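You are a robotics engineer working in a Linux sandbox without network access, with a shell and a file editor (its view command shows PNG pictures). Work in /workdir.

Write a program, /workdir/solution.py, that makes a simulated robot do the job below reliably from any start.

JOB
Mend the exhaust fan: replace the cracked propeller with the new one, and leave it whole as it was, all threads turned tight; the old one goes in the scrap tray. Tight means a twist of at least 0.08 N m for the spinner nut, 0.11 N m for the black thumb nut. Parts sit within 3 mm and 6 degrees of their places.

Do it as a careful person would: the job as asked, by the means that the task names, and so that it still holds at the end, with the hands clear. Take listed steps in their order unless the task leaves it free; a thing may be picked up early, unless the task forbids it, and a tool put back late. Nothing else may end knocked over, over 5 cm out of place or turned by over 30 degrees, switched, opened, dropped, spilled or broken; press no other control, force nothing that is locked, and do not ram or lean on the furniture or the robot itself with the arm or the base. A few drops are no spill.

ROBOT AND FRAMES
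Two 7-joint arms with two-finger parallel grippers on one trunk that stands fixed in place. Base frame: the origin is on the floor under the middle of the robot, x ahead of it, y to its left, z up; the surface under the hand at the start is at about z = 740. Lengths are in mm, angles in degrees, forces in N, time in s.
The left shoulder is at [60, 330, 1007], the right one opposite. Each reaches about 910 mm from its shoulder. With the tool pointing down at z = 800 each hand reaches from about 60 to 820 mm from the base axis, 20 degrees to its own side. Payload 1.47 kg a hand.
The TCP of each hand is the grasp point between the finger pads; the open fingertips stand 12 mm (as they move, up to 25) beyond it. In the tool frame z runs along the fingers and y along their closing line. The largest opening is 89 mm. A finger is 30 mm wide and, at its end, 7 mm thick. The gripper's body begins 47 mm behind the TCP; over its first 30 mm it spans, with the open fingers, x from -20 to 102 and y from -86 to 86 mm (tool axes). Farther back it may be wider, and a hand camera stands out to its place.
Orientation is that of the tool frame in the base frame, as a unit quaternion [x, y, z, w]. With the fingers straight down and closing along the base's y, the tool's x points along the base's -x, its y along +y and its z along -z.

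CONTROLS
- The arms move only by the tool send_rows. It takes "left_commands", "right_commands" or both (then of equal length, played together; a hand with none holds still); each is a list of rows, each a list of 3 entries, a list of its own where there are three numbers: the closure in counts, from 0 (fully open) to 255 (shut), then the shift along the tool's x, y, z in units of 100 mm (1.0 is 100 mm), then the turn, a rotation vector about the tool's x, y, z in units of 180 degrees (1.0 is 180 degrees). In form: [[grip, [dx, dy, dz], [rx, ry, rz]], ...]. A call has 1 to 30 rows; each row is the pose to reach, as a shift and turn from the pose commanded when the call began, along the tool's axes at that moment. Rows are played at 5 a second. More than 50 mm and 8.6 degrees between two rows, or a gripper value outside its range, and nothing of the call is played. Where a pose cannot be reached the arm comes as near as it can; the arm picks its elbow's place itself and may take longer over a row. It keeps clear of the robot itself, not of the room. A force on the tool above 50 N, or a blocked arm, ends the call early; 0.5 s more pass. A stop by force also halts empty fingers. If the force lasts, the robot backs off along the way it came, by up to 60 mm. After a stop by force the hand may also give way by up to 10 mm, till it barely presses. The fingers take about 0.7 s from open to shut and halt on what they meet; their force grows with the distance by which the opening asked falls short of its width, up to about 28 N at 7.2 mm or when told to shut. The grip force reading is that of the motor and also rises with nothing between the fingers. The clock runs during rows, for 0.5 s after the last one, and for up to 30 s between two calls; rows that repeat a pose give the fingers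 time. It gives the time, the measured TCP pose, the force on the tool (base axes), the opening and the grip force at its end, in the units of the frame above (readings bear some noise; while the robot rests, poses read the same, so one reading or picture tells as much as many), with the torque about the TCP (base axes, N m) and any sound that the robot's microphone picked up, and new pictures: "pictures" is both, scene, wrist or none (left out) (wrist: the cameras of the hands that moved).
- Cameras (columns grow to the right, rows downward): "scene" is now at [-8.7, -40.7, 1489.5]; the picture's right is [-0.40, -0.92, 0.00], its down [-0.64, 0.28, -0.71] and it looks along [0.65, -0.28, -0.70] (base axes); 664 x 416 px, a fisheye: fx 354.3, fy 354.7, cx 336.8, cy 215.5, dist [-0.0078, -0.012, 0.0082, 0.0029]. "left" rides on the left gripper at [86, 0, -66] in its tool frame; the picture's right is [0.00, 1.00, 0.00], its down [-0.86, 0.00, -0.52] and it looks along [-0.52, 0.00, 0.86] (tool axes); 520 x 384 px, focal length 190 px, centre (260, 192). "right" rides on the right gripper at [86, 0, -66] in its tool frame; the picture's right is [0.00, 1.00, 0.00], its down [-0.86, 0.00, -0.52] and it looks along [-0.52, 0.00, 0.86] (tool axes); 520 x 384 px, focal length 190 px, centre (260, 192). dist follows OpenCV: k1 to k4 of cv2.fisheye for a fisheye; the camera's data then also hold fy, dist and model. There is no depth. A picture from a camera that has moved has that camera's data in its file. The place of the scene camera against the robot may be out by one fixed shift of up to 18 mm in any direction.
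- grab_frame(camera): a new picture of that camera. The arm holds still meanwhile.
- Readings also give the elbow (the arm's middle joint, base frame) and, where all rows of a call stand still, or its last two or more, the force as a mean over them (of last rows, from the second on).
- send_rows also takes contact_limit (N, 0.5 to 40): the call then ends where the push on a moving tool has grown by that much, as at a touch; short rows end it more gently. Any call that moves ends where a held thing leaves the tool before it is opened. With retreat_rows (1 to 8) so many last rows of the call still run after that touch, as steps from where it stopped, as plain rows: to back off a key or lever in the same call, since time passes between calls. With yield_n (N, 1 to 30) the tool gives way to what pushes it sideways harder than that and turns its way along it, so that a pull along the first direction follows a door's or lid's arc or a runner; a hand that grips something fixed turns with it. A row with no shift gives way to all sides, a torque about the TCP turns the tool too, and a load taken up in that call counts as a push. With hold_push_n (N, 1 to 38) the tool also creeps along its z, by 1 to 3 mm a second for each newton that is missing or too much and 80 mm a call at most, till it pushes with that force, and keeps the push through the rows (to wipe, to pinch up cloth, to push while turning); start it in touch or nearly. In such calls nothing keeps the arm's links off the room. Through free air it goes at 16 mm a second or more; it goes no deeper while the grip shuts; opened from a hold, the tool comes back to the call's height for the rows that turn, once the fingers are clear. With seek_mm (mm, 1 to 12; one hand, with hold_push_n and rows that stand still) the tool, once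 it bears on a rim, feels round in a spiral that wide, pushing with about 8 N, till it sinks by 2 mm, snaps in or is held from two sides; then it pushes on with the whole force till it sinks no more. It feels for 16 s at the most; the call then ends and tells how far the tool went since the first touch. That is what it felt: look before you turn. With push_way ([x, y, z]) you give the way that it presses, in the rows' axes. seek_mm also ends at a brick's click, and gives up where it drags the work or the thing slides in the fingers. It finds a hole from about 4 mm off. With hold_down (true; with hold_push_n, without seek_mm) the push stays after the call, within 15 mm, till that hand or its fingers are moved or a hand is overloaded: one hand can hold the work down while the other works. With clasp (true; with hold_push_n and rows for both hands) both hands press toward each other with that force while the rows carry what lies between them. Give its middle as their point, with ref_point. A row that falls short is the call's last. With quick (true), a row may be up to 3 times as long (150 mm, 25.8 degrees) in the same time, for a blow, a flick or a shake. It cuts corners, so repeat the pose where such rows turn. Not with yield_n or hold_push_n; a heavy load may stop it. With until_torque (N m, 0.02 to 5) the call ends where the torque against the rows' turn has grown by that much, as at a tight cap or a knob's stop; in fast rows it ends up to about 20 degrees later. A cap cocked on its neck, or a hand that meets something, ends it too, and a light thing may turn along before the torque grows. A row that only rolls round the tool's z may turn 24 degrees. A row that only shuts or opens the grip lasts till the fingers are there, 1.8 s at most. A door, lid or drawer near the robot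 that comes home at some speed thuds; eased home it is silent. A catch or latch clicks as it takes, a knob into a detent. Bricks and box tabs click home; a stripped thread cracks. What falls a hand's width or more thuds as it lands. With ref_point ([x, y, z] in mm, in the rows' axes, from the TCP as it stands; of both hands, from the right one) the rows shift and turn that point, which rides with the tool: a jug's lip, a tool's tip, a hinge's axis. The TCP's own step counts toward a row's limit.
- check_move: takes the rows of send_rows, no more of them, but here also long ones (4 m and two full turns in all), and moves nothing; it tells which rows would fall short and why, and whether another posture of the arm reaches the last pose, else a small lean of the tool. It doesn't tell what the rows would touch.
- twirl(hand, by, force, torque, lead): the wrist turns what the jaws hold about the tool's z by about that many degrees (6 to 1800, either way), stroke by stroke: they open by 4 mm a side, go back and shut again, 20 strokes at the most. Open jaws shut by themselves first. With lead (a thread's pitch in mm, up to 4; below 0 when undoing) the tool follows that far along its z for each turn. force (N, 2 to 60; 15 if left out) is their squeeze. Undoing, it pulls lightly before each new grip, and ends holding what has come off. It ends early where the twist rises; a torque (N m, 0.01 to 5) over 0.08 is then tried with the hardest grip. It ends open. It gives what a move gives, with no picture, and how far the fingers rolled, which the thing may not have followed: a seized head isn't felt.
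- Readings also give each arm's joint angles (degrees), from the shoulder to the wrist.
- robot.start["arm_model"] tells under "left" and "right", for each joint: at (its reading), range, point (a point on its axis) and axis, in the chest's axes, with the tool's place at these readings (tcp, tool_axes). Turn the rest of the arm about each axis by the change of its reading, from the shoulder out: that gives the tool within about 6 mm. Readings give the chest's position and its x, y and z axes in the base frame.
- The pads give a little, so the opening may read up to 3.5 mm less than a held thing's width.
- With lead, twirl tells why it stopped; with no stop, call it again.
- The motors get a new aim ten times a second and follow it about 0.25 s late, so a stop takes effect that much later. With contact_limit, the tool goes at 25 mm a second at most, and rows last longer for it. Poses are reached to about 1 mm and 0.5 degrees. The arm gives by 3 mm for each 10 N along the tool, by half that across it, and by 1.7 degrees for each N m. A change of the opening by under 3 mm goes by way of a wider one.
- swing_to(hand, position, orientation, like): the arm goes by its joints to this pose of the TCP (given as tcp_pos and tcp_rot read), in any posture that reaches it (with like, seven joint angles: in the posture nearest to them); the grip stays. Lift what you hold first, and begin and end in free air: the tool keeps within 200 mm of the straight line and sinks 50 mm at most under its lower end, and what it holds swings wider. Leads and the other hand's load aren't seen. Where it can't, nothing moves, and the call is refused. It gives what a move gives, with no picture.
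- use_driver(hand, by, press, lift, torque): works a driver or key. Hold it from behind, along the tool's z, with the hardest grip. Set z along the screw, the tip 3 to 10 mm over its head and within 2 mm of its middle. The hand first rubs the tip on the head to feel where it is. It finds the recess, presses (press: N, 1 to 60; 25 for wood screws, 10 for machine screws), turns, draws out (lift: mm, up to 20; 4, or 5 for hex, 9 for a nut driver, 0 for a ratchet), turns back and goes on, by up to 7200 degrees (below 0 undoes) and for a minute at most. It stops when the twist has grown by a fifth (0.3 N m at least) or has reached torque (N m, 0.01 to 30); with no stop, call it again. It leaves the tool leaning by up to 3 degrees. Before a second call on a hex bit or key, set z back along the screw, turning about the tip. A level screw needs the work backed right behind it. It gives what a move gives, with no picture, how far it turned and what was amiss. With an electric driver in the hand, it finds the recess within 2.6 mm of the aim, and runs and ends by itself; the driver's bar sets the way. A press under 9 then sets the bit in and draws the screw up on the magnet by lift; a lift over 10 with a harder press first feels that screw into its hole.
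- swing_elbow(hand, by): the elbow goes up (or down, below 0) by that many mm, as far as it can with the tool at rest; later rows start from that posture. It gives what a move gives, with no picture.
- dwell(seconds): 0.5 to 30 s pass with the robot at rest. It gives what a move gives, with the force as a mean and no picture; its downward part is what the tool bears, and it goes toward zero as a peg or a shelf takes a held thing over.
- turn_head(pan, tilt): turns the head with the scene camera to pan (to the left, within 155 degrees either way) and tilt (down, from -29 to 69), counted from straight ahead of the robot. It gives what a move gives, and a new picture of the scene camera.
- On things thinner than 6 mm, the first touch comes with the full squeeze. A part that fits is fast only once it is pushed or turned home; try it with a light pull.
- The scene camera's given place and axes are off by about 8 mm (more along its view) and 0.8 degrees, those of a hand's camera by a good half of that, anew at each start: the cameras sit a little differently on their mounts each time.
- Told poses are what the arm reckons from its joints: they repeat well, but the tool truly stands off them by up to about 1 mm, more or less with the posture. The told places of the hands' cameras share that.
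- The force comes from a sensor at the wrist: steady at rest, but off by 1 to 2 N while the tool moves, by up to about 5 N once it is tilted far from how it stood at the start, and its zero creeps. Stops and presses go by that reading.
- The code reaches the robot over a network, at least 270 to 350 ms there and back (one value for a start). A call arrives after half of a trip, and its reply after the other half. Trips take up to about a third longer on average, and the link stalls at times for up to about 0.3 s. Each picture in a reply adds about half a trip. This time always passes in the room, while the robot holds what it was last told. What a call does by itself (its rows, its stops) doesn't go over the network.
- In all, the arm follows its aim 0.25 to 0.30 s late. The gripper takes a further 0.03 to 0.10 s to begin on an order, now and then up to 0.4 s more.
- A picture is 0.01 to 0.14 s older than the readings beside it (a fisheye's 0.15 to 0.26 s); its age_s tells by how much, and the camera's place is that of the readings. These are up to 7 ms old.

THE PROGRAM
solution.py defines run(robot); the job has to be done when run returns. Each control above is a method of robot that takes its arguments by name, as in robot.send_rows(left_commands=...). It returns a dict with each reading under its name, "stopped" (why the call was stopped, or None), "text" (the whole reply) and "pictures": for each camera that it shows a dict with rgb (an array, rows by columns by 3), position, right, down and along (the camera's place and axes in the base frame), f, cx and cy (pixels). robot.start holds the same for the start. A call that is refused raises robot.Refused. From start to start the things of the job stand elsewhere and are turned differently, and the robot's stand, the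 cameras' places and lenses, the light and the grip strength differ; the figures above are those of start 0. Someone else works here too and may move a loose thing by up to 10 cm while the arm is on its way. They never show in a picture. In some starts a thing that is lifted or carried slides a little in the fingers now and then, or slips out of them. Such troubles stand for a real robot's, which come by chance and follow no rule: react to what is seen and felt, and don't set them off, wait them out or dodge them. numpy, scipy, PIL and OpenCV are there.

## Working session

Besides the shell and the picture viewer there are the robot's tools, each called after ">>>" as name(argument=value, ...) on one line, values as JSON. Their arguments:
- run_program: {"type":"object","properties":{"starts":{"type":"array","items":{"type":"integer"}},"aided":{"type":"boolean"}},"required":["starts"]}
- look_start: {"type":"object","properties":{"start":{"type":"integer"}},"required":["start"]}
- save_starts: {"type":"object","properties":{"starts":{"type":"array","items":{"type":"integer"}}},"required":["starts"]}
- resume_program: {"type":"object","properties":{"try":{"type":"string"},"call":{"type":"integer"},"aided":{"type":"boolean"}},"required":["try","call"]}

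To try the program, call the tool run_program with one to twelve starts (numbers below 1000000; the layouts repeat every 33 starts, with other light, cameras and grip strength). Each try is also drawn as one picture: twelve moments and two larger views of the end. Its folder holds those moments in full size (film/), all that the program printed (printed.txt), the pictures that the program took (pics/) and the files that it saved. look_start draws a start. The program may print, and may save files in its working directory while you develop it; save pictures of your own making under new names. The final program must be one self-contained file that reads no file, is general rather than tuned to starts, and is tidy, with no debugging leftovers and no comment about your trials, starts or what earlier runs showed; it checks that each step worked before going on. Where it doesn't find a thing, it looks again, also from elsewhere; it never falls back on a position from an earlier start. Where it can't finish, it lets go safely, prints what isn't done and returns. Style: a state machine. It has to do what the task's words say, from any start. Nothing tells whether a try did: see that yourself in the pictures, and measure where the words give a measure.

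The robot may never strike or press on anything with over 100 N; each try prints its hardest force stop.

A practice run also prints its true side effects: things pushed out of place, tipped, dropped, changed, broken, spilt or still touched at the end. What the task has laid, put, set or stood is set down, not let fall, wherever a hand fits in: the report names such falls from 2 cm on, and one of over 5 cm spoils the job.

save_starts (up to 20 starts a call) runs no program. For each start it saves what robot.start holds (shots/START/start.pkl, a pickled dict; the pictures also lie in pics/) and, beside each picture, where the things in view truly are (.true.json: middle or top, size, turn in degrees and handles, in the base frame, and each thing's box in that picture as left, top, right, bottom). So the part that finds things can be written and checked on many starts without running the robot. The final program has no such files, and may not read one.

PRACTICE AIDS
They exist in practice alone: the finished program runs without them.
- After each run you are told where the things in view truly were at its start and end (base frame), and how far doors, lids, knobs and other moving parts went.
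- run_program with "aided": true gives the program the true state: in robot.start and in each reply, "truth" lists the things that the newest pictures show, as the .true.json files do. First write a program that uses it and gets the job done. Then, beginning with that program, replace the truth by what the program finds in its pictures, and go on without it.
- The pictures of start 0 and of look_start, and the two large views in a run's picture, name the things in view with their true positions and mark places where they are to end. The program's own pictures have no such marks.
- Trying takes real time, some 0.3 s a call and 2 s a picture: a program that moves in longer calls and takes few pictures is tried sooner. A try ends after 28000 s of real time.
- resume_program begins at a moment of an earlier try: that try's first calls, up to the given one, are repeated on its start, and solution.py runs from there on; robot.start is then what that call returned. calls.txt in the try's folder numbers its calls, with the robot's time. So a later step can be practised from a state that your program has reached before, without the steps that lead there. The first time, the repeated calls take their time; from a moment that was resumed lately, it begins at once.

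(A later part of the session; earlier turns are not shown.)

```bash
cd /workdir && grep -v "    truth" runs/012_start2/log.txt | cut -c1-200 | sed -n 1,140p
```

```text
   0    0.0 SURVEY 
   1    3.7 swing_to []
   2    7.5 swing_to []
   3    8.9 turn_head 
   4   14.4   look l n21 <[634.9 66.7 934.2] 52.8 0> e[-1.2 -0.7 0.0] F[0.1 -0.2 -0.5] Tz0.0 w89.0 J1/7=14/-98 
   5   18.8   look l n16 <[530.3 83.4 900.4] 151.9 20> e[-0.5 -0.3 0.9] F[0.3 0.1 0.0] Tz-0.01 w89.0 J1/7=18/-0 
   6   23.2   look l n16 <[586.4 1.4 905.0] 251.6 0> e[0.5 0.1 -0.1] F[0.1 0.0 0.0] Tz0.0 w89.0 J1/7=31/104 
   6   23.2     calibrate(([606.0 36.0 802.0] 45.00)) -> ([-5.24 -3.03 -6.88 -0.14 0.25 0.22],([600.88 40.05 802.00] 45.36))
   6   23.2     spot_tray([550.0 0.0 740.0], 480, 0.30) -> ([678.01 -188.41 744.00] 84.00)
   6   23.2     spot_part(new propeller, [550.0 0.0 740.0], 480) -> [424.00 -258.00 740.00]
   6   23.2 NUTS_OFF 
   7   28.2   look l n15 <[514.8 125.8 849.7] 155.9 0> e[0.5 0.3 -0.3] F[0.2 0.0 0.3] Tz0.0 w31.7 J1/7=12/3 
   7   28.2     find_fan(([600.9 40.0 802.0] 135.36)) -> ([601.25 40.46 802.00] 135.41)
   8   29.8 turn_head 
   8   29.8     free_place(([601.3 40.5 802.0] 135.41), [341.3 110.5 802.0], 130, (([424.0 -258.0 740.0],96),([678.0 -188.4 744.0],134.90)), f) -> [341.25 110.46 740.00]
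   8   29.8     free_place(([601.3 40.5 802.0] 135.41), [341.3 110.5 802.0], 22, (([424.0 -258.0 740.0],96),([678.0 -188.4 744.0],134.90),([341.3 110.5 740.0],150)), f) -> [371.25 325.46 740.00]
   8   29.8 UNSCREW left thumb nut0 119.00
   9   32.4   turn_back l n7 <[514.4 125.0 850.1] 36.5 0> e[0.0 -0.4 0.1] F[0.2 0.1 0.2] Tz0.0 w31.7 J1/7=0/-114 
   9   32.4 GRASP left thumb nut0 <[514.4 125.5 850.0] 36.8 0> [514.6 125.8 804.0]
  10   33.7   grasp l n2 <[514.5 126.2 850.4] 37.1 0> e[-0.1 0.4 0.4] F[0.4 -0.1 0.0] Tz0.0 w31.7 J1/7=0/-114 
  11   37.4   feel l n14 <[514.5 126.3 805.6] 36.6 0> e[-0.2 0.5 0.1] F[0.2 -0.1 0.0] Tz0.0 w31.7 J1/7=1/-112 
  12   39.4   set_grip l n3 <[514.5 125.8 805.3] 37.1 0> e[-0.1 -0.0 -0.2] F[-0.5 1.7 2.2] Tz0.03 w20.5 J1/7=2/-111 
  13   43.0   tugs l n13 <[514.4 125.9 806.1] 274.8 0> e[-0.3 0.0 -2.4] F[1.1 0.6 -5.8] Tz0.01 w20.5 J1/7=32/117 
  14   46.7   turn_back l n13 <[514.5 125.4 805.7] 36.9 0> e[-0.2 -0.4 -0.3] F[0.1 0.2 0.1] Tz0.0 w31.4 J1/7=0/-111 
  15   50.8   tugs l n14 <[515.1 125.6 806.3] 274.9 0> e[0.5 -0.2 -2.8] F[2.7 -2.9 -7.0] Tz0.01 w19.8 J1/7=31/117 
  16   54.6   turn_back l n13 <[515.2 126.0 806.5] 36.7 0> e[0.6 0.1 -0.1] F[0.1 0.3 -0.1] Tz-0.01 w31.4 J1/7=-0/-112 
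  17   58.5   tugs l n14 <[513.9 126.8 807.5] 275.2 0> e[-0.8 1.0 -2.1] F[-0.2 1.8 -4.0] Tz0.01 w19.8 J1/7=31/118 
  18   62.3   turn_back l n13 <[514.4 126.1 806.8] 36.7 0> e[-0.3 0.3 -0.3] F[-0.1 0.1 0.2] Tz-0.01 w31.4 J1/7=2/-112 
  19   66.3   tugs l n14 <[514.3 125.5 808.1] 274.9 0> e[-0.3 -0.3 -2.0] F[-0.2 0.4 -6.7] Tz0.0 w19.8 J1/7=32/117 
  20   70.0   turn_back l n13 <[514.9 125.5 807.6] 36.7 0> e[0.2 -0.3 -0.0] F[0.0 0.0 0.2] Tz0.0 w31.4 J1/7=1/-112 
  21   74.0   tugs l n14 <[513.5 125.4 808.2] 274.9 0> e[-1.1 -0.4 -2.4] F[-0.5 0.7 -6.4] Tz-0.02 w19.8 J1/7=31/117 
  22   77.8   turn_back l n13 <[514.6 126.2 808.2] 36.8 0> e[-0.0 0.3 0.1] F[0.2 -0.1 0.2] Tz0.0 w31.4 J1/7=0/-111 
  23   81.8   tugs l n14 <[514.1 126.0 808.7] 274.8 0> e[-0.6 0.2 -2.5] F[1.6 -0.5 -5.5] Tz0.0 w19.8 J1/7=30/117 
  24   85.7   turn_back l n13 <[514.7 125.7 808.7] 37.0 0> e[0.1 -0.1 0.0] F[0.3 -0.1 0.0] Tz0.0 w31.4 J1/7=2/-112 
  25   89.7   tugs l n14 <[514.1 125.9 809.5] 274.6 0> e[-0.5 0.1 -2.2] F[2.1 -1.0 -5.1] Tz0.01 w19.8 J1/7=32/117 
  26   93.5   turn_back l n13 <[514.9 125.3 809.2] 36.6 0> e[0.3 -0.5 -0.0] F[0.1 0.0 -0.2] Tz0.0 w31.4 J1/7=1/-112 
  27   97.4   tugs l n14 <[514.3 126.4 809.9] 274.8 0> e[-0.4 0.6 -2.3] F[1.2 -0.8 -5.1] Tz0.0 w19.8 J1/7=31/117 
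  28  101.2   turn_back l n13 <[514.4 125.7 809.7] 37.0 0> e[-0.3 -0.1 -0.0] F[0.0 -0.2 -0.1] Tz0.01 w31.4 J1/7=0/-112 
  29  105.1   tugs l n14 <[514.2 125.9 810.7] 275.1 0> e[-0.4 0.0 -2.1] F[0.7 -3.1 -4.4] Tz-0.01 w20.5 J1/7=30/118 
  30  108.9   turn_back l n13 <[515.0 126.4 810.8] 36.7 0> e[0.3 0.5 0.5] F[0.0 0.2 -0.2] Tz0.0 w31.4 J1/7=2/-113 
  31  112.9   tugs l n14 <[514.3 126.1 813.0] 274.8 0> e[-0.3 0.3 -0.1] F[-0.3 0.5 0.0] Tz-0.01 w20.5 J1/7=32/117 
  32  114.7   feel l n4 <[513.9 126.0 822.4] 274.8 0> e[-0.7 0.2 -0.1] F[0.4 0.0 0.1] Tz0.0 w20.5 J1/7=32/117 
  32  114.7 SET_DOWN left [371.3 325.5 740.0] Place.TABLE
  33  118.7   move l n15 <[370.6 325.5 771.3] 179.4 0> e[-0.7 -0.0 -0.2] F[0.5 0.0 0.2] Tz0.01 w20.5 J1/7=19/6 
  34  122.3   feel l n17 <[372.0 324.9 741.0] 178.9 0> e[0.8 -0.6 5.5] F[0.3 -0.1 0.3] Tz0.0 w20.5 J1/7=21/1 ["stopped in row 13 (left hand): the force on the tool changed by as much as was asked; the
  35  124.0   set_grip l n3 <[371.9 324.9 741.0] 178.9 0> e[-0.1 0.0 -0.0] F[0.1 -0.1 0.2] Tz0.01 w31.4 J1/7=21/1 
  36  125.8   look l n4 <[372.1 324.9 786.0] 178.9 0> e[0.0 -0.0 0.0] F[0.0 0.3 0.5] Tz0.0 w31.4 J1/7=19/6 
  36  125.8     confirm_part(thumb nut, [372.0 324.9 740.0]) -> [371.13 324.37 740.00]
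  37  127.8 swing_to []
  38  133.2   look r n22 <[622.7 19.2 933.0] 314.4 0> e[-1.0 0.9 -0.5] F[-0.1 0.1 -0.1] Tz0.0 w89.0 J1/7=21/-96 
  39  137.6   look r n16 <[533.3 -7.9 898.7] 214.6 20> e[0.0 -0.2 0.6] F[-0.2 -0.2 0.3] Tz0.0 w89.0 J1/7=25/1 
  40  142.0   look r n16 <[576.4 78.8 904.0] 115.0 0> e[0.1 -0.6 -0.4] F[-0.4 -0.1 0.0] Tz0.01 w89.0 J1/7=40/103 
  40  142.0     calibrate(([605.3 44.5 802.0] 135.00)) -> ([4.08 0.33 -3.26 0.21 0.29 -0.28],([599.94 40.99 802.00] 134.94))
  41  146.2   look r n15 <[685.9 -44.6 849.4] 204.6 0> e[0.0 0.5 -0.6] F[-0.5 0.0 0.3] Tz0.0 w31.7 J1/7=19/3 
  41  146.2     find_fan(([599.9 41.0 802.0] 134.94)) -> ([599.78 40.98 802.00] 135.20)
  42  147.8 turn_head 
  42  147.8     free_place(([599.8 41.0 802.0] 135.20), [339.8 111.0 802.0], 130, (([371.1 324.4 740.0],31),([424.0 -258.0 740.0],96),([678.0 -188.4 744.0],134.90)), f) -> [339.78 110.98 740.00]
  42  147.8     free_place(([599.8 41.0 802.0] 135.20), [339.8 -29.0 802.0], 22, (([371.1 324.4 740.0],31),([424.0 -258.0 740.0],96),([678.0 -188.4 744.0],134.90),([339.8 111.0 740.0],150)), f) -> [33
  42  147.8 UNSCREW right thumb nut1 119.00
  43  150.4   turn_back r n7 <[685.6 -45.2 850.0] 85.1 0> e[-0.2 -0.1 0.0] F[-0.5 -0.1 0.2] Tz0.01 w31.7 J1/7=30/116 
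  43  150.4 GRASP right thumb nut1 <[685.8 -45.1 850.0] 85.5 0> [686.1 -44.7 804.0]
  44  151.8   grasp r n2 <[686.8 -44.5 850.1] 85.9 0> e[0.7 0.2 0.1] F[-0.6 -0.1 0.1] Tz0.0 w31.7 J1/7=30/115 
  45  155.6   feel r n14 <[685.5 -44.9 805.7] 85.2 0> e[-0.6 -0.2 0.2] F[-0.5 -0.1 0.2] Tz0.0 w31.7 J1/7=30/115 
  46  157.7   set_grip r n3 <[686.2 -45.3 804.8] 85.8 0> e[0.1 -0.6 -0.7] F[-2.5 -0.1 0.6] Tz0.02 w20.5 J1/7=30/115 
  47  161.2   tugs r n13 <[685.8 -45.5 805.3] 323.7 0> e[-0.3 -0.8 -3.2] F[-0.5 -0.4 -6.2] Tz0.03 w20.5 J1/7=9/-108 
  48  165.0   turn_back r n13 <[685.7 -44.9 805.6] 85.5 0> e[-0.3 -0.2 -0.4] F[-0.6 0.0 0.2] Tz0.0 w31.7 J1/7=31/114 
  49  168.9   tugs r n14 <[686.7 -46.2 805.9] 323.7 0> e[0.7 -1.5 -3.2] F[1.2 -2.3 -5.1] Tz0.02 w20.5 J1/7=9/-108 
  50  172.7   turn_back r n13 <[686.6 -44.9 806.6] 85.5 0> e[0.5 -0.2 0.0] F[-0.3 0.3 0.2] Tz0.0 w31.7 J1/7=31/115 
  51  176.8   tugs r n14 <[686.1 -46.3 806.8] 323.7 0> e[0.1 -1.6 -2.8] F[1.6 -1.6 -5.3] Tz-0.02 w20.5 J1/7=9/-108 
  52  180.6   turn_back r n13 <[686.2 -44.7 807.4] 85.5 0> e[0.2 0.0 0.3] F[-0.2 -0.2 0.2] Tz0.0 w31.7 J1/7=31/115 
  53  184.5   tugs r n14 <[686.5 -45.5 807.4] 323.5 0> e[0.5 -0.8 -2.7] F[-0.5 -1.7 -4.1] Tz0.02 w20.5 J1/7=10/-108 
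  54  188.3   turn_back r n13 <[685.8 -44.7 807.6] 85.5 0> e[-0.3 -0.0 -0.0] F[-0.5 -0.1 0.3] Tz0.01 w31.7 J1/7=31/115 
  55  192.4   tugs r n14 <[686.5 -44.9 807.8] 323.5 0> e[0.5 -0.2 -2.8] F[-0.4 -1.8 -4.3] Tz0.02 w20.5 J1/7=10/-108 
  56  196.2   turn_back r n13 <[686.7 -44.4 807.8] 85.2 0> e[0.7 0.3 -0.3] F[-0.6 0.0 0.4] Tz0.0 w31.7 J1/7=30/115 
  57  200.2   tugs r n14 <[685.6 -45.3 808.1] 323.9 0> e[-0.4 -0.6 -3.1] F[-0.3 -0.1 -4.3] Tz0.02 w20.5 J1/7=9/-108 
  58  204.1   turn_back r n13 <[685.4 -44.7 808.7] 85.7 0> e[-0.6 0.0 0.0] F[-0.6 0.1 -0.1] Tz0.0 w31.7 J1/7=30/115 
  59  208.2   tugs r n14 <[686.2 -45.2 809.3] 323.7 0> e[0.2 -0.5 -2.4] F[-0.7 -0.4 -4.2] Tz-0.01 w20.5 J1/7=10/-108 
  60  212.0   turn_back r n13 <[686.0 -45.1 809.3] 85.4 0> e[-0.1 -0.4 0.1] F[-0.4 -0.3 0.0] Tz0.0 w31.4 J1/7=30/115 
  61  215.9   tugs r n14 <[686.6 -45.1 809.9] 323.9 0> e[0.6 -0.4 -2.3] F[-0.6 -2.3 -4.2] Tz0.02 w19.8 J1/7=10/-109 
  62  219.7   turn_back r n13 <[686.3 -44.5 810.0] 85.8 0> e[0.2 0.2 0.3] F[-0.5 -0.1 0.1] Tz0.01 w31.4 J1/7=30/115 
  63  223.6   tugs r n14 <[686.4 -44.6 809.6] 323.6 0> e[0.3 0.1 -3.2] F[-0.2 -0.1 -4.9] Tz0.02 w19.8 J1/7=9/-108 
  64  227.4   turn_back r n13 <[686.3 -44.3 810.0] 85.2 0> e[0.2 0.4 -0.3] F[-0.8 0.0 0.0] Tz0.0 w31.4 J1/7=30/116 
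  65  231.4   tugs r n14 <[686.0 -45.0 813.7] 323.4 0> e[-0.0 -0.3 0.6] F[-0.6 0.5 0.0] Tz-0.01 w19.8 J1/7=9/-108 
  66  233.2   feel r n4 <[686.2 -45.0 822.5] 323.4 0> e[0.2 -0.3 0.0] F[-1.1 0.1 0.1] Tz0.0 w19.8 J1/7=9/-108 
  66  233.2 SET_DOWN right [339.8 -109.0 740.0] Place.TABLE
  67  237.5   move r n17 <[339.5 -110.8 771.1] 218.5 0> e[-0.2 -1.8 -0.4] F[-0.5 0.1 -0.2] Tz0.0 w19.8 J1/7=5/-2 
  68  241.2   feel r n17 <[340.3 -109.1 740.8] 218.2 0> e[0.5 -0.0 5.3] F[-0.2 -0.1 0.2] Tz0.0 w19.8 J1/7=5/4 ["stopped in row 14 (right hand): the force on the tool changed by as much as was asked; t
  69  243.0   set_grip r n3 <[340.0 -109.6 740.8] 218.2 0> e[-0.3 -0.5 0.0] F[-0.5 0.1 0.0] Tz0.0 w31.4 J1/7=5/5 
  70  244.8   look r n4 <[340.7 -108.7 786.2] 218.2 0> e[0.4 0.4 0.4] F[-0.7 -0.2 0.2] Tz0.0 w31.4 J1/7=5/-5 
  70  244.8     confirm_part(thumb nut, [340.3 -109.1 740.0]) -> [339.11 -109.60 740.00]
  70  244.8 GUARD_OFF 
  71  247.7 swing_to []
  72  252.6   look l n20 <[599.7 41.0 863.9] 225.2 0> e[-0.0 0.0 -1.1] F[0.0 0.3 0.0] Tz0.0 w45.1 J1/7=13/81 
  72  252.6     find_fan(([599.8 41.0 802.0] 135.20)) -> ([600.62 40.08 802.00] 135.44)
  73  254.2 turn_head 
  73  254.2     free_place(([600.6 40.1 802.0] 135.44), [340.6 110.1 802.0], 130, (([371.1 324.4 740.0],31),([339.1 -109.6 740.0],31),([424.0 -258.0 740.0],96),([678.0 -188.4 744.0],134.90)), f) -> [3
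  73  254.2 GRASP left guard <[599.8 41.0 865.0] 225.2 0> [600.6 40.1 802.0]
  74  255.8   grasp l n2 <[600.6 40.1 865.1] 225.2 0> e[0.0 0.0 0.1] F[0.2 -0.1 0.2] Tz0.0 w45.1 J1/7=13/81 
  75  259.5   feel l n14 <[600.3 40.2 823.0] 225.2 0> e[-0.3 0.1 0.0] F[0.2 -0.2 0.0] Tz0.0 w45.1 J1/7=13/81 
  76  261.3   set_grip l n3 <[600.8 40.0 823.4] 225.2 0> e[0.1 -0.1 0.4] F[-0.1 0.0 0.2] Tz0.0 w33.9 J1/7=13/81 
  77  263.5   feel l n6 <[600.5 40.3 842.4] 225.2 0> e[-0.1 0.3 0.4] F[0.2 -0.1 -0.3] Tz-0.01 w33.9 J1/7=13/81 
  77  263.5 SET_DOWN left [340.6 110.1 740.0] Place.TABLE
  78  267.6   move l n16 <[340.6 109.5 790.5] 225.2 0> e[0.0 -0.6 -0.5] F[0.2 -0.1 -0.1] Tz0.01 w33.9 J1/7=9/80 
  79  271.4   feel l n17 <[341.6 110.0 760.9] 225.2 0> e[1.0 -0.1 5.9] F[0.4 -0.1 0.8] Tz0.01 w33.9 J1/7=8/84 ["stopped in row 14 (left hand): the force on the tool changed by as much as was asked; th
  80  273.1   set_grip l n3 <[341.5 109.9 761.0] 225.2 0> e[-0.1 -0.1 0.1] F[0.3 0.1 0.2] Tz0.0 w44.8 J1/7=8/83 
  81  274.9   look l n4 <[340.8 110.6 805.9] 225.2 0> e[-0.8 0.6 0.0] F[0.1 0.0 0.3] Tz0.0 w44.8 J1/7=9/78 
  81  274.9     confirm_part(guard, [341.6 110.0 740.0]) -> [341.41 109.25 740.00]
  81  274.9 SPINNER_OFF 
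  82  278.7   look l n13 <[549.9 67.1 910.1] 152.1 0> e[-0.3 -0.4 1.0] F[0.2 0.2 0.1] Tz-0.01 w44.8 J1/7=6/7 
  82  278.7     find_fan(([600.6 40.1 802.0] 135.44)) -> ([600.56 40.38 802.00] 135.53)
  82  278.7     blade_yaw(cracked propeller, [600.6 40.4 767.0]) -> 6.57
  83  281.1   look l n6 <[600.5 40.6 849.9] 151.6 0> e[-0.0 0.2 -0.1] F[0.4 0.0 0.2] Tz0.0 w32.6 J1/7=10/9 
  83  281.1     find_fan(([600.6 40.4 802.0] 135.53)) -> ([600.08 40.20 802.00] 135.45)
  84  282.6 turn_head 
  84  282.6     free_place(([600.1 40.2 802.0] 135.45), [340.1 110.2 802.0], 22, (([371.1 324.4 740.0],31),([339.1 -109.6 740.0],31),([341.4 109.3 740.0],150),([424.0 -258.0 740.0],96)), f) -> [250.08
  84  282.6 UNSCREW left spinner nut 119.00
  85  285.1   turn_back l n7 <[600.9 39.9 850.0] 32.6 0> e[0.3 -0.5 0.0] F[0.1 -0.2 0.2] Tz0.0 w32.6 J1/7=-4/-102 
  85  285.1 GRASP left spinner nut <[600.6 40.4 850.0] 32.8 0> [600.1 40.2 793.0]
  86  286.5   grasp l n2 <[600.2 41.0 850.2] 32.7 0> e[0.1 0.8 0.2] F[0.3 0.2 0.1] Tz0.01 w32.6 J1/7=-4/-101 
  87  290.9   feel l n17 <[599.3 39.6 795.6] 32.7 0> e[-0.8 -0.6 -0.4] F[0.0 0.1 0.3] Tz0.0 w32.6 J1/7=-3/-100 
  88  292.6   set_grip l n3 <[600.4 40.7 795.8] 32.8 0> e[0.4 0.5 -0.2] F[-0.9 1.0 0.4] Tz0.02 w22.7 J1/7=-3/-100 
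  89  296.2   tugs l n13 <[600.2 40.3 797.2] 271.0 0> e[0.1 0.1 -2.0] F[1.1 -1.4 -4.2] Tz0.01 w22.7 J1/7=30/118 
  90  300.0   turn_back l n13 <[600.6 40.8 797.1] 32.8 0> e[0.5 0.6 0.4] F[0.1 -0.1 0.3] Tz0.0 w32.6 J1/7=-4/-100 
  91  303.9   tugs l n14 <[600.2 40.7 797.7] 270.9 0> e[0.1 0.5 -2.1] F[1.0 2.3 -3.8] Tz0.02 w22.7 J1/7=30/118 
  92  307.7   turn_back l n13 <[600.0 40.1 797.2] 32.8 0> e[-0.1 -0.1 -0.1] F[0.1 -0.3 0.7] Tz0.0 w32.6 J1/7=-3/-100 
  93  311.7   tugs l n14 <[600.1 40.4 798.3] 270.9 0> e[-0.0 0.2 -2.2] F[1.7 1.8 -4.1] Tz-0.02 w22.7 J1/7=30/118 
  94  315.5   turn_back l n13 <[600.2 39.6 798.2] 32.7 0> e[0.1 -0.6 0.2] F[-0.2 0.1 0.0] Tz0.0 w32.6 J1/7=-4/-100 
  95  319.4   tugs l n14 <[600.3 40.4 799.4] 271.1 0> e[0.2 0.2 -1.7] F[0.4 -0.9 -1.2] Tz0.02 w22.4 J1/7=30/119 
  96  320.9   feel l n5 <[599.0 41.4 799.7] 271.1 0> e[-1.1 1.2 -15.3] F[-5.6 2.8 0.1] Tz0.02 w22.4 J1/7=30/119 ["stopped in row 3 (left hand): the force on the tool changed by as much as was asked; t
  97  322.3   move l n2 <[598.9 41.3 799.6] 270.6 0> e[-1.2 1.1 1.0] F[-6.5 3.8 1.6] Tz0.02 w22.4 J1/7=30/118 
  98  326.2   turn_back l n13 <[602.4 38.6 797.5] 32.8 0> e[2.3 -1.6 -1.1] F[0.1 -0.2 0.2] Tz0.0 w33.6 J1/7=-3/-100 
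  99  330.1   tugs l n14 <[599.1 40.7 799.9] 270.9 0> e[-1.0 0.5 -1.9] F[-1.8 2.1 -2.2] Tz0.02 w22.1 J1/7=30/118 
 100  333.9   turn_back l n13 <[600.6 40.0 799.5] 32.8 0> e[0.5 -0.2 0.2] F[0.0 -0.1 0.0] Tz0.01 w33.6 J1/7=-3/-100 
 101  337.8   tugs l n14 <[599.0 41.7 800.6] 271.0 0> e[-1.1 1.5 -1.9] F[1.3 2.1 -2.2] Tz-0.01 w22.4 J1/7=31/118 
 102  341.6   turn_back l n13 <[599.4 40.2 800.5] 32.6 0> e[-0.7 -0.0 0.5] F[-0.1 -0.1 0.5] Tz0.0 w33.6 J1/7=-3/-101 
 103  345.6   tugs l n14 <[599.2 41.0 800.6] 270.9 0> e[-0.9 0.8 -2.5] F[-1.9 2.3 -1.9] Tz-0.02 w22.4 J1/7=31/117 
 104  349.3   turn_back l n13 <[600.1 39.8 799.9] 32.6 0> e[0.1 -0.4 -0.7] F[0.1 0.0 0.0] Tz0.01 w33.6 J1/7=-3/-100 
 105  353.3   tugs l n14 <[599.2 40.5 802.7] 271.0 0> e[-0.9 0.3 -1.1] F[-2.6 0.5 -0.8] Tz-0.02 w22.4 J1/7=30/118 
 106  354.9   feel l n5 <[599.1 40.5 802.7] 271.0 0> e[-0.9 0.3 -12.3] F[-2.4 0.7 -1.7] Tz-0.02 w22.4 J1/7=30/118 ["stopped in row 3 (left hand): the force on the tool changed by as much as was asked;
 107  356.3   move l n2 <[599.1 40.5 802.6] 271.0 0> e[-1.0 0.3 1.3] F[-6.2 2.3 2.8] Tz0.0 w22.4 J1/7=30/118 
```

```bash
cd /workdir && cat > lg.sh <<'E'
#!/bin/bash
# lg.sh run from to [t]  -> log lines of calls from..to
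f=runs/$1/log.txt
if [ "$4" = t ]; then cat $f; else grep -v "    truth" $f; fi | awk -v a=$2 -v b=$3 '$1+0>=a && $1+0<=b' | sed -e 's/the force on the tool changed by as much as was asked/CONTACT/; s/the torque grew by the amount asked/TORQUE/; s/ ([a-z]* hand)//; s/stopped in row/row/; s/; the commanded pose is now the measured one//' | cut -c1-${W:-210}
E
chmod +x lg.sh; ./lg.sh 012_start2 108 220
```

```text
 108  360.0   turn_back l n13 <[602.4 40.2 800.4] 32.6 0> e[2.3 0.0 -0.9] F[0.3 -0.2 0.4] Tz0.0 w33.6 J1/7=-3/-100 
 109  363.9   tugs l n14 <[598.9 40.9 801.6] 270.5 0> e[-1.2 0.7 -2.8] F[-1.2 2.0 -2.6] Tz-0.02 w22.4 J1/7=30/118 
 110  367.7   turn_back l n13 <[599.4 39.8 801.8] 32.7 0> e[-0.7 -0.4 -0.1] F[0.2 0.1 0.4] Tz0.0 w33.6 J1/7=-3/-100 
 111  371.6   tugs l n14 <[599.4 40.6 803.7] 271.0 0> e[-0.7 0.4 -1.2] F[-2.6 0.3 0.1] Tz0.0 w22.4 J1/7=30/118 
 112  373.4   feel l n4 <[600.3 40.5 814.9] 270.8 0> e[0.3 0.3 -0.1] F[0.1 -0.3 0.4] Tz0.0 w22.4 J1/7=30/118 
 112  373.4 SET_DOWN left [250.1 -79.8 740.0] Place.TABLE
 113  378.9   move l n23 <[249.8 -80.2 773.1] 114.9 0> e[-0.3 -0.4 0.1] F[0.4 0.0 0.2] Tz-0.01 w22.4 J1/7=35/9 
 114  382.8   feel l n17 <[250.3 -79.4 741.1] 115.0 0> e[0.2 0.4 4.1] F[0.0 0.4 0.7] Tz0.0 w22.4 J1/7=37/13 ["row 15: CONTACT; the commanded pose now lies on the row's line, as far along as the tool got"]
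 115  384.6   set_grip l n3 <[250.3 -79.5 741.1] 115.0 0> e[0.1 -0.1 0.0] F[0.2 0.1 0.5] Tz0.01 w33.6 J1/7=37/12 
 116  386.4   look l n4 <[250.3 -79.1 786.1] 115.0 0> e[0.1 0.3 0.0] F[-0.1 0.2 0.4] Tz0.0 w33.6 J1/7=35/8 
 116  386.4     confirm_part(spinner nut, [250.3 -79.4 740.0]) -> [250.72 -81.15 740.00]
 116  386.4 SCRAP 
 117  388.6 swing_to []
 118  393.8   look r n17 <[651.8 -194.6 894.9] 192.6 0> e[-0.3 0.3 0.0] F[-0.7 -0.3 -0.1] Tz0.0 w31.4 J1/7=3/4 
 118  393.8     spot_tray([678.0 -188.4 744.0], 130, 0.55) -> ([677.49 -191.37 744.00] 80.00)
 118  393.8     find_tray([678.0 -188.4 744.0], 130) -> ([674.53 -190.77 744.00] 83.76)
 119  397.8   look r n13 <[598.8 39.8 849.3] 214.6 0> e[-1.3 -0.4 -0.7] F[-0.7 -0.2 -0.3] Tz0.0 w41.9 J1/7=23/7 
 119  397.8     find_fan(([600.1 40.2 802.0] 135.45)) -> ([598.54 41.68 802.00] 134.69)
 119  397.8 GRASP right cracked propeller <[600.1 40.2 850.0] 214.4 0> [598.5 41.7 767.0]
 120  399.3   grasp r n2 <[598.2 41.0 850.5] 214.6 0> e[-0.3 -0.7 0.5] F[-0.9 -0.3 -0.2] Tz0.0 w41.9 J1/7=23/7 
 121  404.1   feel r n19 <[599.4 42.3 785.4] 214.6 0> e[0.9 0.6 0.4] F[-0.9 -0.2 0.0] Tz0.01 w41.9 J1/7=23/8 
 122  406.0   set_grip r n3 <[598.5 41.2 784.8] 214.6 0> e[-0.0 -0.5 -0.2] F[-0.8 -0.5 0.6] Tz0.0 w32.0 J1/7=23/8 
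 123  409.1   feel r n11 <[598.0 41.9 829.4] 214.6 0> e[-0.6 0.3 -0.6] F[-0.9 -0.3 -0.5] Tz0.0 w32.0 J1/7=23/7 
 124  413.0   look r n14 <[673.7 -191.2 822.9] 192.7 0> e[-0.8 -0.5 -0.1] F[-0.8 -0.1 -0.6] Tz0.0 w32.0 J1/7=4/5 
 124  413.0     spot_tray([674.5 -190.8 744.0], 130, 0.55) -> ([677.53 -193.77 744.00] 0.00)
 124  413.0     find_tray([674.5 -190.8 744.0], 130) -> ([677.53 -193.77 744.00] 0.00)
 124  413.0 SET_DOWN right [677.5 -193.8 744.0] Place.TRAY
 125  414.6   move r n2 <[677.3 -194.4 791.0] 192.3 0> e[-0.2 -0.6 -1.0] F[-0.6 0.0 -0.3] Tz0.0 w32.0 J1/7=4/5 
 126  418.5   feel r n17 <[678.3 -193.0 761.8] 192.3 0> e[0.8 0.8 5.8] F[-0.3 0.0 0.3] Tz0.0 w32.0 J1/7=4/6 ["row 15: CONTACT; the commanded pose now lies on the row's line, as far along as the tool got"]
 127  420.3   set_grip r n3 <[678.2 -193.5 761.6] 192.3 0> e[-0.1 -0.5 -0.2] F[-0.8 -0.1 -0.1] Tz0.0 w41.9 J1/7=4/6 
 128  422.1   look r n4 <[677.8 -193.0 806.9] 192.3 0> e[-0.5 0.0 0.1] F[-1.0 -0.1 -0.1] Tz-0.01 w41.9 J1/7=4/5 
 128  422.1     confirm_part(cracked propeller, [678.3 -193.0 744.0]) -> [678.84 -192.21 744.00]
 128  422.1 PROPELLER_ON 
 128  422.1 PICK right new propeller 0.00 f
 128  422.1 LOCATE right new propeller
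 129  426.2   look r n15 <[380.3 -268.3 846.6] 191.3 0> e[0.3 -1.1 -0.5] F[-0.7 -0.2 -0.2] Tz-0.01 w41.9 J1/7=-1/-5 
 129  426.2     spot_part(new propeller, [424.0 -258.0 740.0], 30) -> [433.00 -249.00 740.00]
 129  426.2     blade_yaw(new propeller, [433.2 -251.0 740.0]) -> -39.96
 129  426.2     find_part(new propeller, [424.0 -258.0 740.0], 30) -> ([433.25 -251.00 740.00] -39.96)
 130  428.8   look r n7 <[433.8 -251.1 788.0] 168.9 0> e[0.5 -0.1 0.0] F[-1.0 -0.2 0.0] Tz0.0 w41.9 J1/7=-5/23 
 130  428.8     confirm_part(new propeller, [433.2 -251.0 740.0]) -> [433.50 -251.00 740.00]
 130  428.8 GRASP right new propeller <[433.2 -251.0 788.0] 168.9 0> [433.2 -251.0 740.0]
 131  430.4   grasp r n2 <[432.7 -250.5 788.1] 168.9 0> e[-0.5 0.5 0.1] F[-0.7 -0.3 0.0] Tz0.0 w41.9 J1/7=-5/22 
 132  433.6   feel r n11 <[433.8 -251.0 757.8] 168.9 0> e[0.5 -0.0 -0.2] F[-0.6 0.0 0.1] Tz0.01 w41.9 J1/7=-5/26 
 133  435.4   set_grip r n3 <[432.8 -251.2 757.9] 168.9 0> e[-0.5 -0.2 -0.1] F[-0.9 0.1 0.0] Tz0.0 w32.0 J1/7=-5/26 
 134  436.9   move r n3 <[433.2 -251.7 783.5] 168.9 0> e[-0.1 -0.7 0.5] F[-0.5 0.0 -0.6] Tz0.0 w32.0 J1/7=-5/24 
 134  436.9 OFFER right 0.00 f
 135  441.3   look r n17 <[597.5 42.3 844.6] 214.6 0> e[-1.0 0.6 0.6] F[-0.9 -0.5 -0.4] Tz0.0 w32.0 J1/7=19/9 
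 135  441.3     find_fan(([598.5 41.7 802.0] 134.69)) -> ([598.80 41.54 802.00] 134.65)
 135  441.3     HELD new propeller hang 18.0 foot [597.5 42.3 826.6] sil  bore [0.70 0.13] want yaw 5.73
 136  442.8   move r n2 <[598.6 41.8 829.8] 214.7 0> e[-0.2 0.3 -0.2] F[-0.6 -0.1 -0.5] Tz0.0 w32.0 J1/7=19/9 
 137  446.2   feel r n12 <[598.8 41.6 813.7] 214.7 0> e[-0.0 0.0 -0.3] F[-0.5 -0.1 -0.3] Tz0.01 w32.0 J1/7=19/10 
 138  449.7   feel r n15 <[598.5 41.7 785.3] 214.7 0> e[-0.3 0.1 5.3] F[-0.5 0.0 0.5] Tz0.0 w32.0 J1/7=18/11 ["row 13: CONTACT; the commanded pose now lies on the row's line, as far along as the tool got"]
 139  451.5   set_grip r n3 <[598.4 41.9 785.3] 214.7 0> e[-0.1 0.2 0.0] F[-0.9 -0.1 0.2] Tz0.0 w41.9 J1/7=18/11 
 140  453.2   look r n4 <[598.3 41.3 830.2] 214.7 0> e[-0.2 -0.4 -0.1] F[-0.7 -0.2 -0.4] Tz0.0 w41.9 J1/7=18/10 
 140  453.2 SPINNER_ON 
 141  456.2 swing_to []
 141  456.2 PICK left spinner nut 0.00 f
 141  456.2 LOCATE left spinner nut
 142  461.4   look l n21 <[227.6 -33.2 802.8] 114.8 0> e[-1.4 0.4 -1.2] F[0.0 -0.3 0.5] Tz0.0 w33.6 J1/7=26/0 
 142  461.4     spot_part(spinner nut, [250.7 -81.1 740.0], 30) -> [250.72 -79.65 740.00]
 142  461.4     find_part(spinner nut, [250.7 -81.1 740.0], 30) -> ([250.37 -80.16 740.00] 0.00)
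 143  463.7   look l n6 <[250.2 -80.4 777.4] 114.7 0> e[-0.2 -0.2 -0.6] F[0.1 0.0 0.6] Tz0.0 w33.6 J1/7=29/11 
 143  463.7     confirm_part(spinner nut, [250.4 -80.2 740.0]) -> [250.78 -81.54 740.00]
 143  463.7 GRASP left spinner nut <[250.4 -80.2 778.0] 114.9 0> [250.4 -80.2 740.0]
 144  465.3   grasp l n2 <[251.2 -80.3 778.6] 114.7 0> e[0.8 -0.1 0.6] F[0.0 0.0 0.3] Tz0.0 w33.6 J1/7=29/11 
 145  468.6   feel l n12 <[250.0 -80.2 742.2] 115.2 0> e[-0.3 0.0 -0.8] F[0.3 -0.4 0.4] Tz0.0 w33.6 J1/7=32/16 
 146  470.4   set_grip l n3 <[250.7 -79.4 743.6] 114.8 0> e[0.3 0.7 0.6] F[0.0 -0.2 0.4] Tz0.0 w22.4 J1/7=31/14 
 147  472.0   move l n3 <[250.0 -79.7 768.6] 114.7 0> e[-0.3 0.4 0.6] F[0.3 0.1 0.4] Tz0.0 w22.4 J1/7=29/11 
 147  472.0 OFFER left 0.00 f
 148  476.8   look l n19 <[598.7 42.2 829.3] 152.0 0> e[-0.2 0.7 0.3] F[0.3 -0.2 0.3] Tz0.0 w22.4 J1/7=13/8 
 148  476.8     find_fan(([598.8 41.5 802.0] 134.65)) -> ([598.99 40.82 802.00] 135.26)
 148  476.8     HELD spinner nut hang 3.0 foot [598.7 42.2 826.3] sil [1.48 -0.35] bore  want yaw 36.94
 149  478.4   move l n2 <[599.2 40.8 815.0] 152.0 0> e[0.2 -0.0 0.0] F[0.2 -0.1 0.4] Tz-0.01 w22.4 J1/7=13/8 
 150  481.0   feel l n12 <[599.1 41.1 804.5] 151.4 0> e[0.2 0.2 5.5] F[0.3 0.0 0.4] Tz-0.01 w22.4 J1/7=13/8 ["row 8: CONTACT; the commanded pose now lies on the row's line, as far along as the tool got"]
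 150  481.0 START_THREAD left 119.00 0.40
 151  483.4   start_thread l n6 <[599.3 40.7 804.6] 270.9 0> e[0.2 -0.4 -0.2] F[0.5 -0.2 0.4] Tz-0.24 w22.1 J1/7=32/118 
 152  488.2   tugs l n19 <[599.2 41.0 803.5] 32.9 0> e[0.1 -0.0 -2.1] F[1.3 -1.1 -4.4] Tz-0.01 w22.1 J1/7=-2/-101 
 152  488.2 RUN_DOWN left spinner nut 119.00 238.00
 153  492.0   turn_back l n13 <[599.1 41.1 804.4] 271.0 0> e[-0.0 0.1 0.6] F[0.3 -0.1 0.2] Tz-0.01 w33.6 J1/7=32/117 
 154  497.3   run_down l n12 <[598.9 40.7 801.9] 32.7 0> e[-0.2 -0.4 -1.3] F[0.9 -1.2 0.6] Tz-0.01 w22.4 J1/7=-2/-101 
 155  501.9   turn_back l n13 <[598.7 41.1 802.8] 270.8 0> e[-0.4 0.1 -0.4] F[0.5 0.0 0.4] Tz0.0 w33.6 J1/7=31/117 
 156  506.0   run_down l n12 <[599.2 40.7 801.9] 70.3 0> e[0.1 -0.3 -0.6] F[0.3 -0.1 0.5] Tz0.01 w22.4 J1/7=2/-66 ['row 12: TORQUE']
 157  509.6   turn_back l n12 <[598.8 41.3 803.3] 270.9 0> e[-0.3 0.2 0.7] F[0.3 -0.2 0.3] Tz-0.01 w33.6 J1/7=31/118 
 158  511.3   set_grip l n3 <[599.4 41.8 801.6] 270.8 0> e[0.3 0.8 -1.0] F[-1.6 1.6 0.2] Tz0.01 w22.7 J1/7=31/117 
 159  517.5   run_down l n26 <[600.2 41.5 801.5] 220.9 0> e[1.0 0.4 -1.0] F[3.2 0.8 0.4] Tz0.02 w22.7 J1/7=24/72 
 160  519.9   turn_back l n6 <[599.0 41.0 802.1] 270.6 0> e[-0.1 -0.0 -0.4] F[0.2 -0.2 0.2] Tz-0.01 w32.6 J1/7=31/117 
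 161  523.5   run_down l n12 <[599.2 40.8 800.9] 32.7 0> e[0.0 -0.2 -0.9] F[-0.5 -0.2 0.1] Tz-0.01 w22.7 J1/7=-2/-101 
 162  527.2   turn_back l n13 <[600.0 40.9 801.8] 270.9 0> e[0.9 -0.2 -0.0] F[0.1 -0.1 0.9] Tz-0.01 w32.6 J1/7=31/117 
 163  529.4   run_down l n12 <[599.7 41.3 801.3] -132.5 0> e[0.5 0.2 0.1] F[1.2 -0.5 0.4] Tz0.01 w22.4 J1/7=25/77 ['row 6: TORQUE']
 164  531.6   turn_back l n5 <[599.5 41.4 802.1] 270.6 0> e[0.4 0.3 0.4] F[0.1 -0.1 0.5] Tz-0.01 w32.6 J1/7=32/117 
 165  533.4   set_grip l n3 <[598.8 40.9 801.0] 270.6 0> e[-0.3 -0.2 -0.7] F[2.4 -0.3 0.3] Tz0.01 w22.7 J1/7=32/117 
 166  540.4   run_down l n26 <[598.9 40.9 800.8] 220.9 0> e[-0.3 -0.2 -0.8] F[0.3 -0.7 0.2] Tz0.01 w22.7 J1/7=25/71 
 167  543.6   turn_back l n6 <[598.3 40.5 801.7] 270.6 0> e[-0.8 -0.6 0.1] F[0.3 -0.1 0.2] Tz0.0 w32.6 J1/7=32/117 
 168  547.1   run_down l n12 <[598.2 40.8 800.3] 32.5 0> e[-1.0 -0.2 -0.6] F[-1.8 -1.8 0.4] Tz0.0 w22.7 J1/7=-2/-101 
 169  550.9   turn_back l n13 <[599.2 40.8 801.1] 271.1 0> e[0.1 -0.3 0.2] F[0.2 0.1 0.1] Tz0.0 w32.6 J1/7=32/118 
 170  554.4   run_down l n12 <[597.2 40.1 799.4] 32.3 0> e[-1.9 -1.0 -0.8] F[-3.8 -0.9 0.7] Tz0.0 w22.4 J1/7=-2/-102 
 171  558.2   turn_back l n13 <[599.7 41.6 800.0] 270.8 0> e[0.6 0.6 -0.2] F[0.2 -0.1 0.2] Tz-0.01 w33.6 J1/7=32/117 
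 172  563.3   run_down l n26 <[599.1 40.9 799.6] 163.0 0> e[-0.1 -0.2 0.0] F[0.2 -0.9 0.2] Tz-0.02 w22.1 J1/7=16/18 ['row 15: TORQUE']
 173  566.1   turn_back l n8 <[599.4 41.3 799.8] 271.0 0> e[0.3 0.2 -0.1] F[0.5 0.0 0.6] Tz-0.01 w33.6 J1/7=33/116 
 174  567.8   set_grip l n3 <[598.7 41.4 799.8] 271.0 0> e[-0.4 0.4 -0.1] F[1.6 -0.1 0.5] Tz0.02 w22.7 J1/7=33/116 
 175  574.0   run_down l n26 <[599.2 41.3 799.5] 220.7 0> e[0.1 0.2 -0.3] F[0.6 1.0 0.3] Tz0.01 w22.7 J1/7=26/70 
 176  576.3   turn_back l n6 <[598.9 40.6 799.8] 270.6 0> e[-0.3 -0.4 -0.0] F[0.2 0.2 0.6] Tz-0.01 w32.6 J1/7=34/116 
 177  582.7   run_down l n26 <[598.6 40.9 799.3] 32.3 0> e[-0.5 -0.2 0.2] F[-1.4 -2.0 0.2] Tz0.0 w22.7 J1/7=-1/-102 
 178  586.4   turn_back l n13 <[599.1 41.6 799.5] 270.8 0> e[-0.1 0.5 0.4] F[0.3 -0.3 0.3] Tz-0.02 w32.6 J1/7=33/116 
 179  592.9   run_down l n26 <[599.2 41.1 798.4] 32.8 0> e[0.1 0.0 -0.1] F[0.6 -0.2 0.7] Tz0.1 w22.4 J1/7=-1/-101 
 180  596.6   turn_back l n13 <[598.9 40.6 798.0] 270.8 0> e[-0.2 -0.4 -0.5] F[0.1 0.1 0.3] Tz-0.01 w33.6 J1/7=33/117 
 181  606.0   run_down l n26 <[599.5 41.2 798.5] 33.0 0> e[0.3 0.2 0.7] F[0.9 -0.2 0.4] Tz0.03 w22.4 J1/7=-1/-101 
 182  609.8   turn_back l n13 <[599.7 41.2 797.7] 271.0 0> e[0.6 0.1 -0.1] F[0.0 -0.4 0.3] Tz-0.01 w32.6 J1/7=34/116 
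 183  611.7   run_down l n26 <[599.0 40.8 799.2] -94.9 0> e[-0.2 -0.3 2.0] F[0.6 0.1 0.5] Tz-0.13 w22.7 J1/7=33/111 ['row 5: TORQUE']
 184  613.6   turn_back l n4 <[599.0 41.1 797.9] 271.1 0> e[-0.1 0.0 0.1] F[-0.1 0.3 0.4] Tz-0.01 w32.6 J1/7=34/116 
 185  615.4   set_grip l n3 <[598.9 41.4 797.6] 270.8 0> e[-0.2 0.3 -0.2] F[-0.1 -0.1 0.6] Tz0.1 w22.7 J1/7=34/116 
 186  617.7   run_down l n26 <[599.1 41.7 797.7] 261.2 0> e[-0.1 0.7 0.0] F[0.6 0.0 0.5] Tz-0.04 w22.7 J1/7=32/107 ['row 8: TORQUE']
 187  619.7   turn_back l n4 <[598.9 41.2 797.7] 271.1 0> e[-0.3 0.1 -0.1] F[0.2 -0.3 0.5] Tz0.0 w32.6 J1/7=34/116 
 188  621.6   set_grip l n3 <[598.8 40.5 797.9] 270.6 0> e[-0.3 -0.6 0.1] F[0.2 -0.6 1.3] Tz0.0 w22.4 J1/7=34/116 
 189  623.1   run_down l n26 <[598.8 40.6 797.8] 269.4 0> e[-0.4 -0.5 0.2] F[0.2 -0.1 0.8] Tz-0.03 w22.4 J1/7=34/115 ['row 4: TORQUE']
 190  624.9   set_grip l n3 <[598.9 40.6 797.9] 269.4 0> e[0.1 -0.0 0.1] F[0.0 0.0 0.5] Tz-0.01 w33.6 J1/7=34/115 
 191  626.6   move l n4 <[599.0 40.9 853.3] 269.4 0> e[0.2 0.3 0.3] F[0.2 -0.2 0.2] Tz-0.02 w33.6 J1/7=34/115 
 191  626.6 GUARD_ON 
 191  626.6 PICK left guard 0.00 f
 191  626.6 LOCATE left guard
 192  630.4   look l n14 <[316.2 82.8 884.3] 225.8 0> e[-0.3 -1.7 -0.5] F[0.1 0.0 0.5] Tz0.0 w33.6 J1/7=42/89 
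 192  630.4     spot_part(guard, [341.4 109.3 740.0], 30) -> [339.91 109.25 740.00]
 192  630.4     fit_tabs([341.2 109.4 740.0]) -> ([341.49 109.35 740.00] 135.44)
 192  630.4     find_part(guard, [341.4 109.3 740.0], 30) -> ([341.49 109.35 740.00] 135.44)
 193  632.9   look l n7 <[341.7 110.1 791.9] 225.3 0> e[0.2 0.8 -0.1] F[0.4 0.0 0.7] Tz-0.01 w44.5 J1/7=39/83 
 193  632.9     confirm_part(guard, [341.5 109.3 740.0]) -> [341.33 109.77 740.00]
 193  632.9 GRASP left guard <[341.5 109.3 792.0] 225.4 0> [341.5 109.3 740.0]
 194  634.5   grasp l n2 <[341.7 108.8 792.0] 225.3 0> e[0.2 -0.5 0.0] F[0.2 0.1 0.5] Tz-0.01 w44.5 J1/7=39/84 
 195  637.6   feel l n11 <[341.1 109.8 761.5] 225.8 0> e[-0.4 0.5 0.5] F[0.2 -0.2 0.6] Tz0.0 w44.5 J1/7=38/84 
 196  639.6   set_grip l n3 <[341.9 109.5 760.6] 225.2 0> e[0.4 0.2 -0.4] F[0.0 -0.2 0.4] Tz-0.01 w33.9 J1/7=38/83 
 197  641.2   move l n3 <[341.4 108.9 786.3] 225.2 0> e[-0.1 -0.4 0.3] F[0.4 0.1 -0.4] Tz-0.01 w33.9 J1/7=38/83 
 197  641.2 OFFER left 0.00 f
 198  645.6   look l n17 <[599.1 40.7 855.4] 225.2 0> e[0.1 -0.1 -0.6] F[0.4 -0.1 -0.2] Tz-0.01 w33.9 J1/7=33/71 
 198  645.6     find_fan(([599.0 40.8 802.0] 135.26)) -> ([599.04 40.47 802.00] 135.33)
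 198  645.6     HELD guard hang 21.0 foot [599.1 40.7 834.4] sil [-0.39 -0.42] bore  want yaw 135.26
 198  645.6     fit_tabs([599.1 40.7 834.4]) -> ([598.87 40.01 834.40] 135.49)
 199  647.2   move l n2 <[599.4 40.7 841.8] 225.2 0> e[0.3 0.3 -0.2] F[0.1 0.0 -0.5] Tz-0.01 w33.9 J1/7=33/71 
 200  650.5   feel l n12 <[599.0 41.1 826.2] 225.5 0> e[-0.1 0.7 0.2] F[0.8 0.5 -0.4] Tz-0.11 w33.9 J1/7=33/71 
 201  652.4   feel l n8 <[599.1 40.5 823.0] 225.3 0> e[0.0 0.0 5.0] F[1.1 0.6 0.3] Tz-0.13 w33.9 J1/7=33/71 ["row 5: CONTACT; the commanded pose now lies on the row's line, as far along as the tool got"]
 202  654.2   set_grip l n3 <[599.0 39.5 823.2] 225.4 0> e[-0.1 -1.0 0.2] F[0.3 0.1 0.6] Tz-0.01 w44.8 J1/7=33/71 
 203  656.0   look l n4 <[599.5 40.8 867.9] 225.3 0> e[0.5 0.3 -0.1] F[0.2 -0.1 0.5] Tz-0.01 w44.8 J1/7=33/71 
 203  656.0 NUTS_ON 
 203  656.0 PICK left thumb nut0 0.00 f
 203  656.0 LOCATE left thumb nut0
 204  660.9   look l n19 <[318.2 325.9 804.3] 179.0 0> e[-0.6 0.2 1.0] F[0.1 -0.2 0.7] Tz-0.02 w44.8 J1/7=16/9 
 204  660.9     spot_part(thumb nut, [371.1 324.4 740.0], 30) -> None
 204  660.9     find_part(thumb nut, [371.1 324.4 740.0], 30) -> None
 204  660.9     spot_part(thumb nut, [371.1 324.4 740.0], 130) -> [267.63 276.37 740.00]
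 204  660.9     find_part(thumb nut, [371.1 324.4 740.0], 130) -> ([268.29 276.19 740.00] 0.00)
 205  663.8   look l n8 <[218.0 289.5 803.5] 165.5 0> e[0.3 -0.2 0.2] F[0.3 0.0 0.3] Tz-0.01 w44.8 J1/7=52/39 
 205  663.8     spot_part(thumb nut, [268.3 276.2 740.0], 30) -> None
 205  663.8     find_part(thumb nut, [268.3 276.2 740.0], 30) -> None
 205  663.8     spot_part(thumb nut, [268.3 276.2 740.0], 130) -> None
 205  663.8     find_part(thumb nut, [268.3 276.2 740.0], 130) -> None
 206  666.9   look l n10 <[372.4 324.6 915.8] 178.9 0> e[-0.1 -0.1 0.5] F[0.3 -0.1 0.2] Tz-0.01 w44.8 J1/7=77/47 
 206  666.9     spot_part(thumb nut, [371.1 324.4 740.0], 150) -> [239.13 394.87 740.00]
 207  670.0   look l n11 <[196.7 375.0 808.1] 199.0 0> e[6.9 -2.4 4.8] F[0.2 0.0 0.3] Tz-0.01 w44.8 J1/7=30/50 ['left hand out of reach, approached as far as the arm can: row 9 (row 9: joint 2, 4 at its end (1 
 207  670.0 TROUBLE locate Trouble('the left hand did not get there: out of reach')
 208  672.0 dwell []
 209  672.0 grab_frame ['taken']
 210  672.0 grab_frame ['taken']
```

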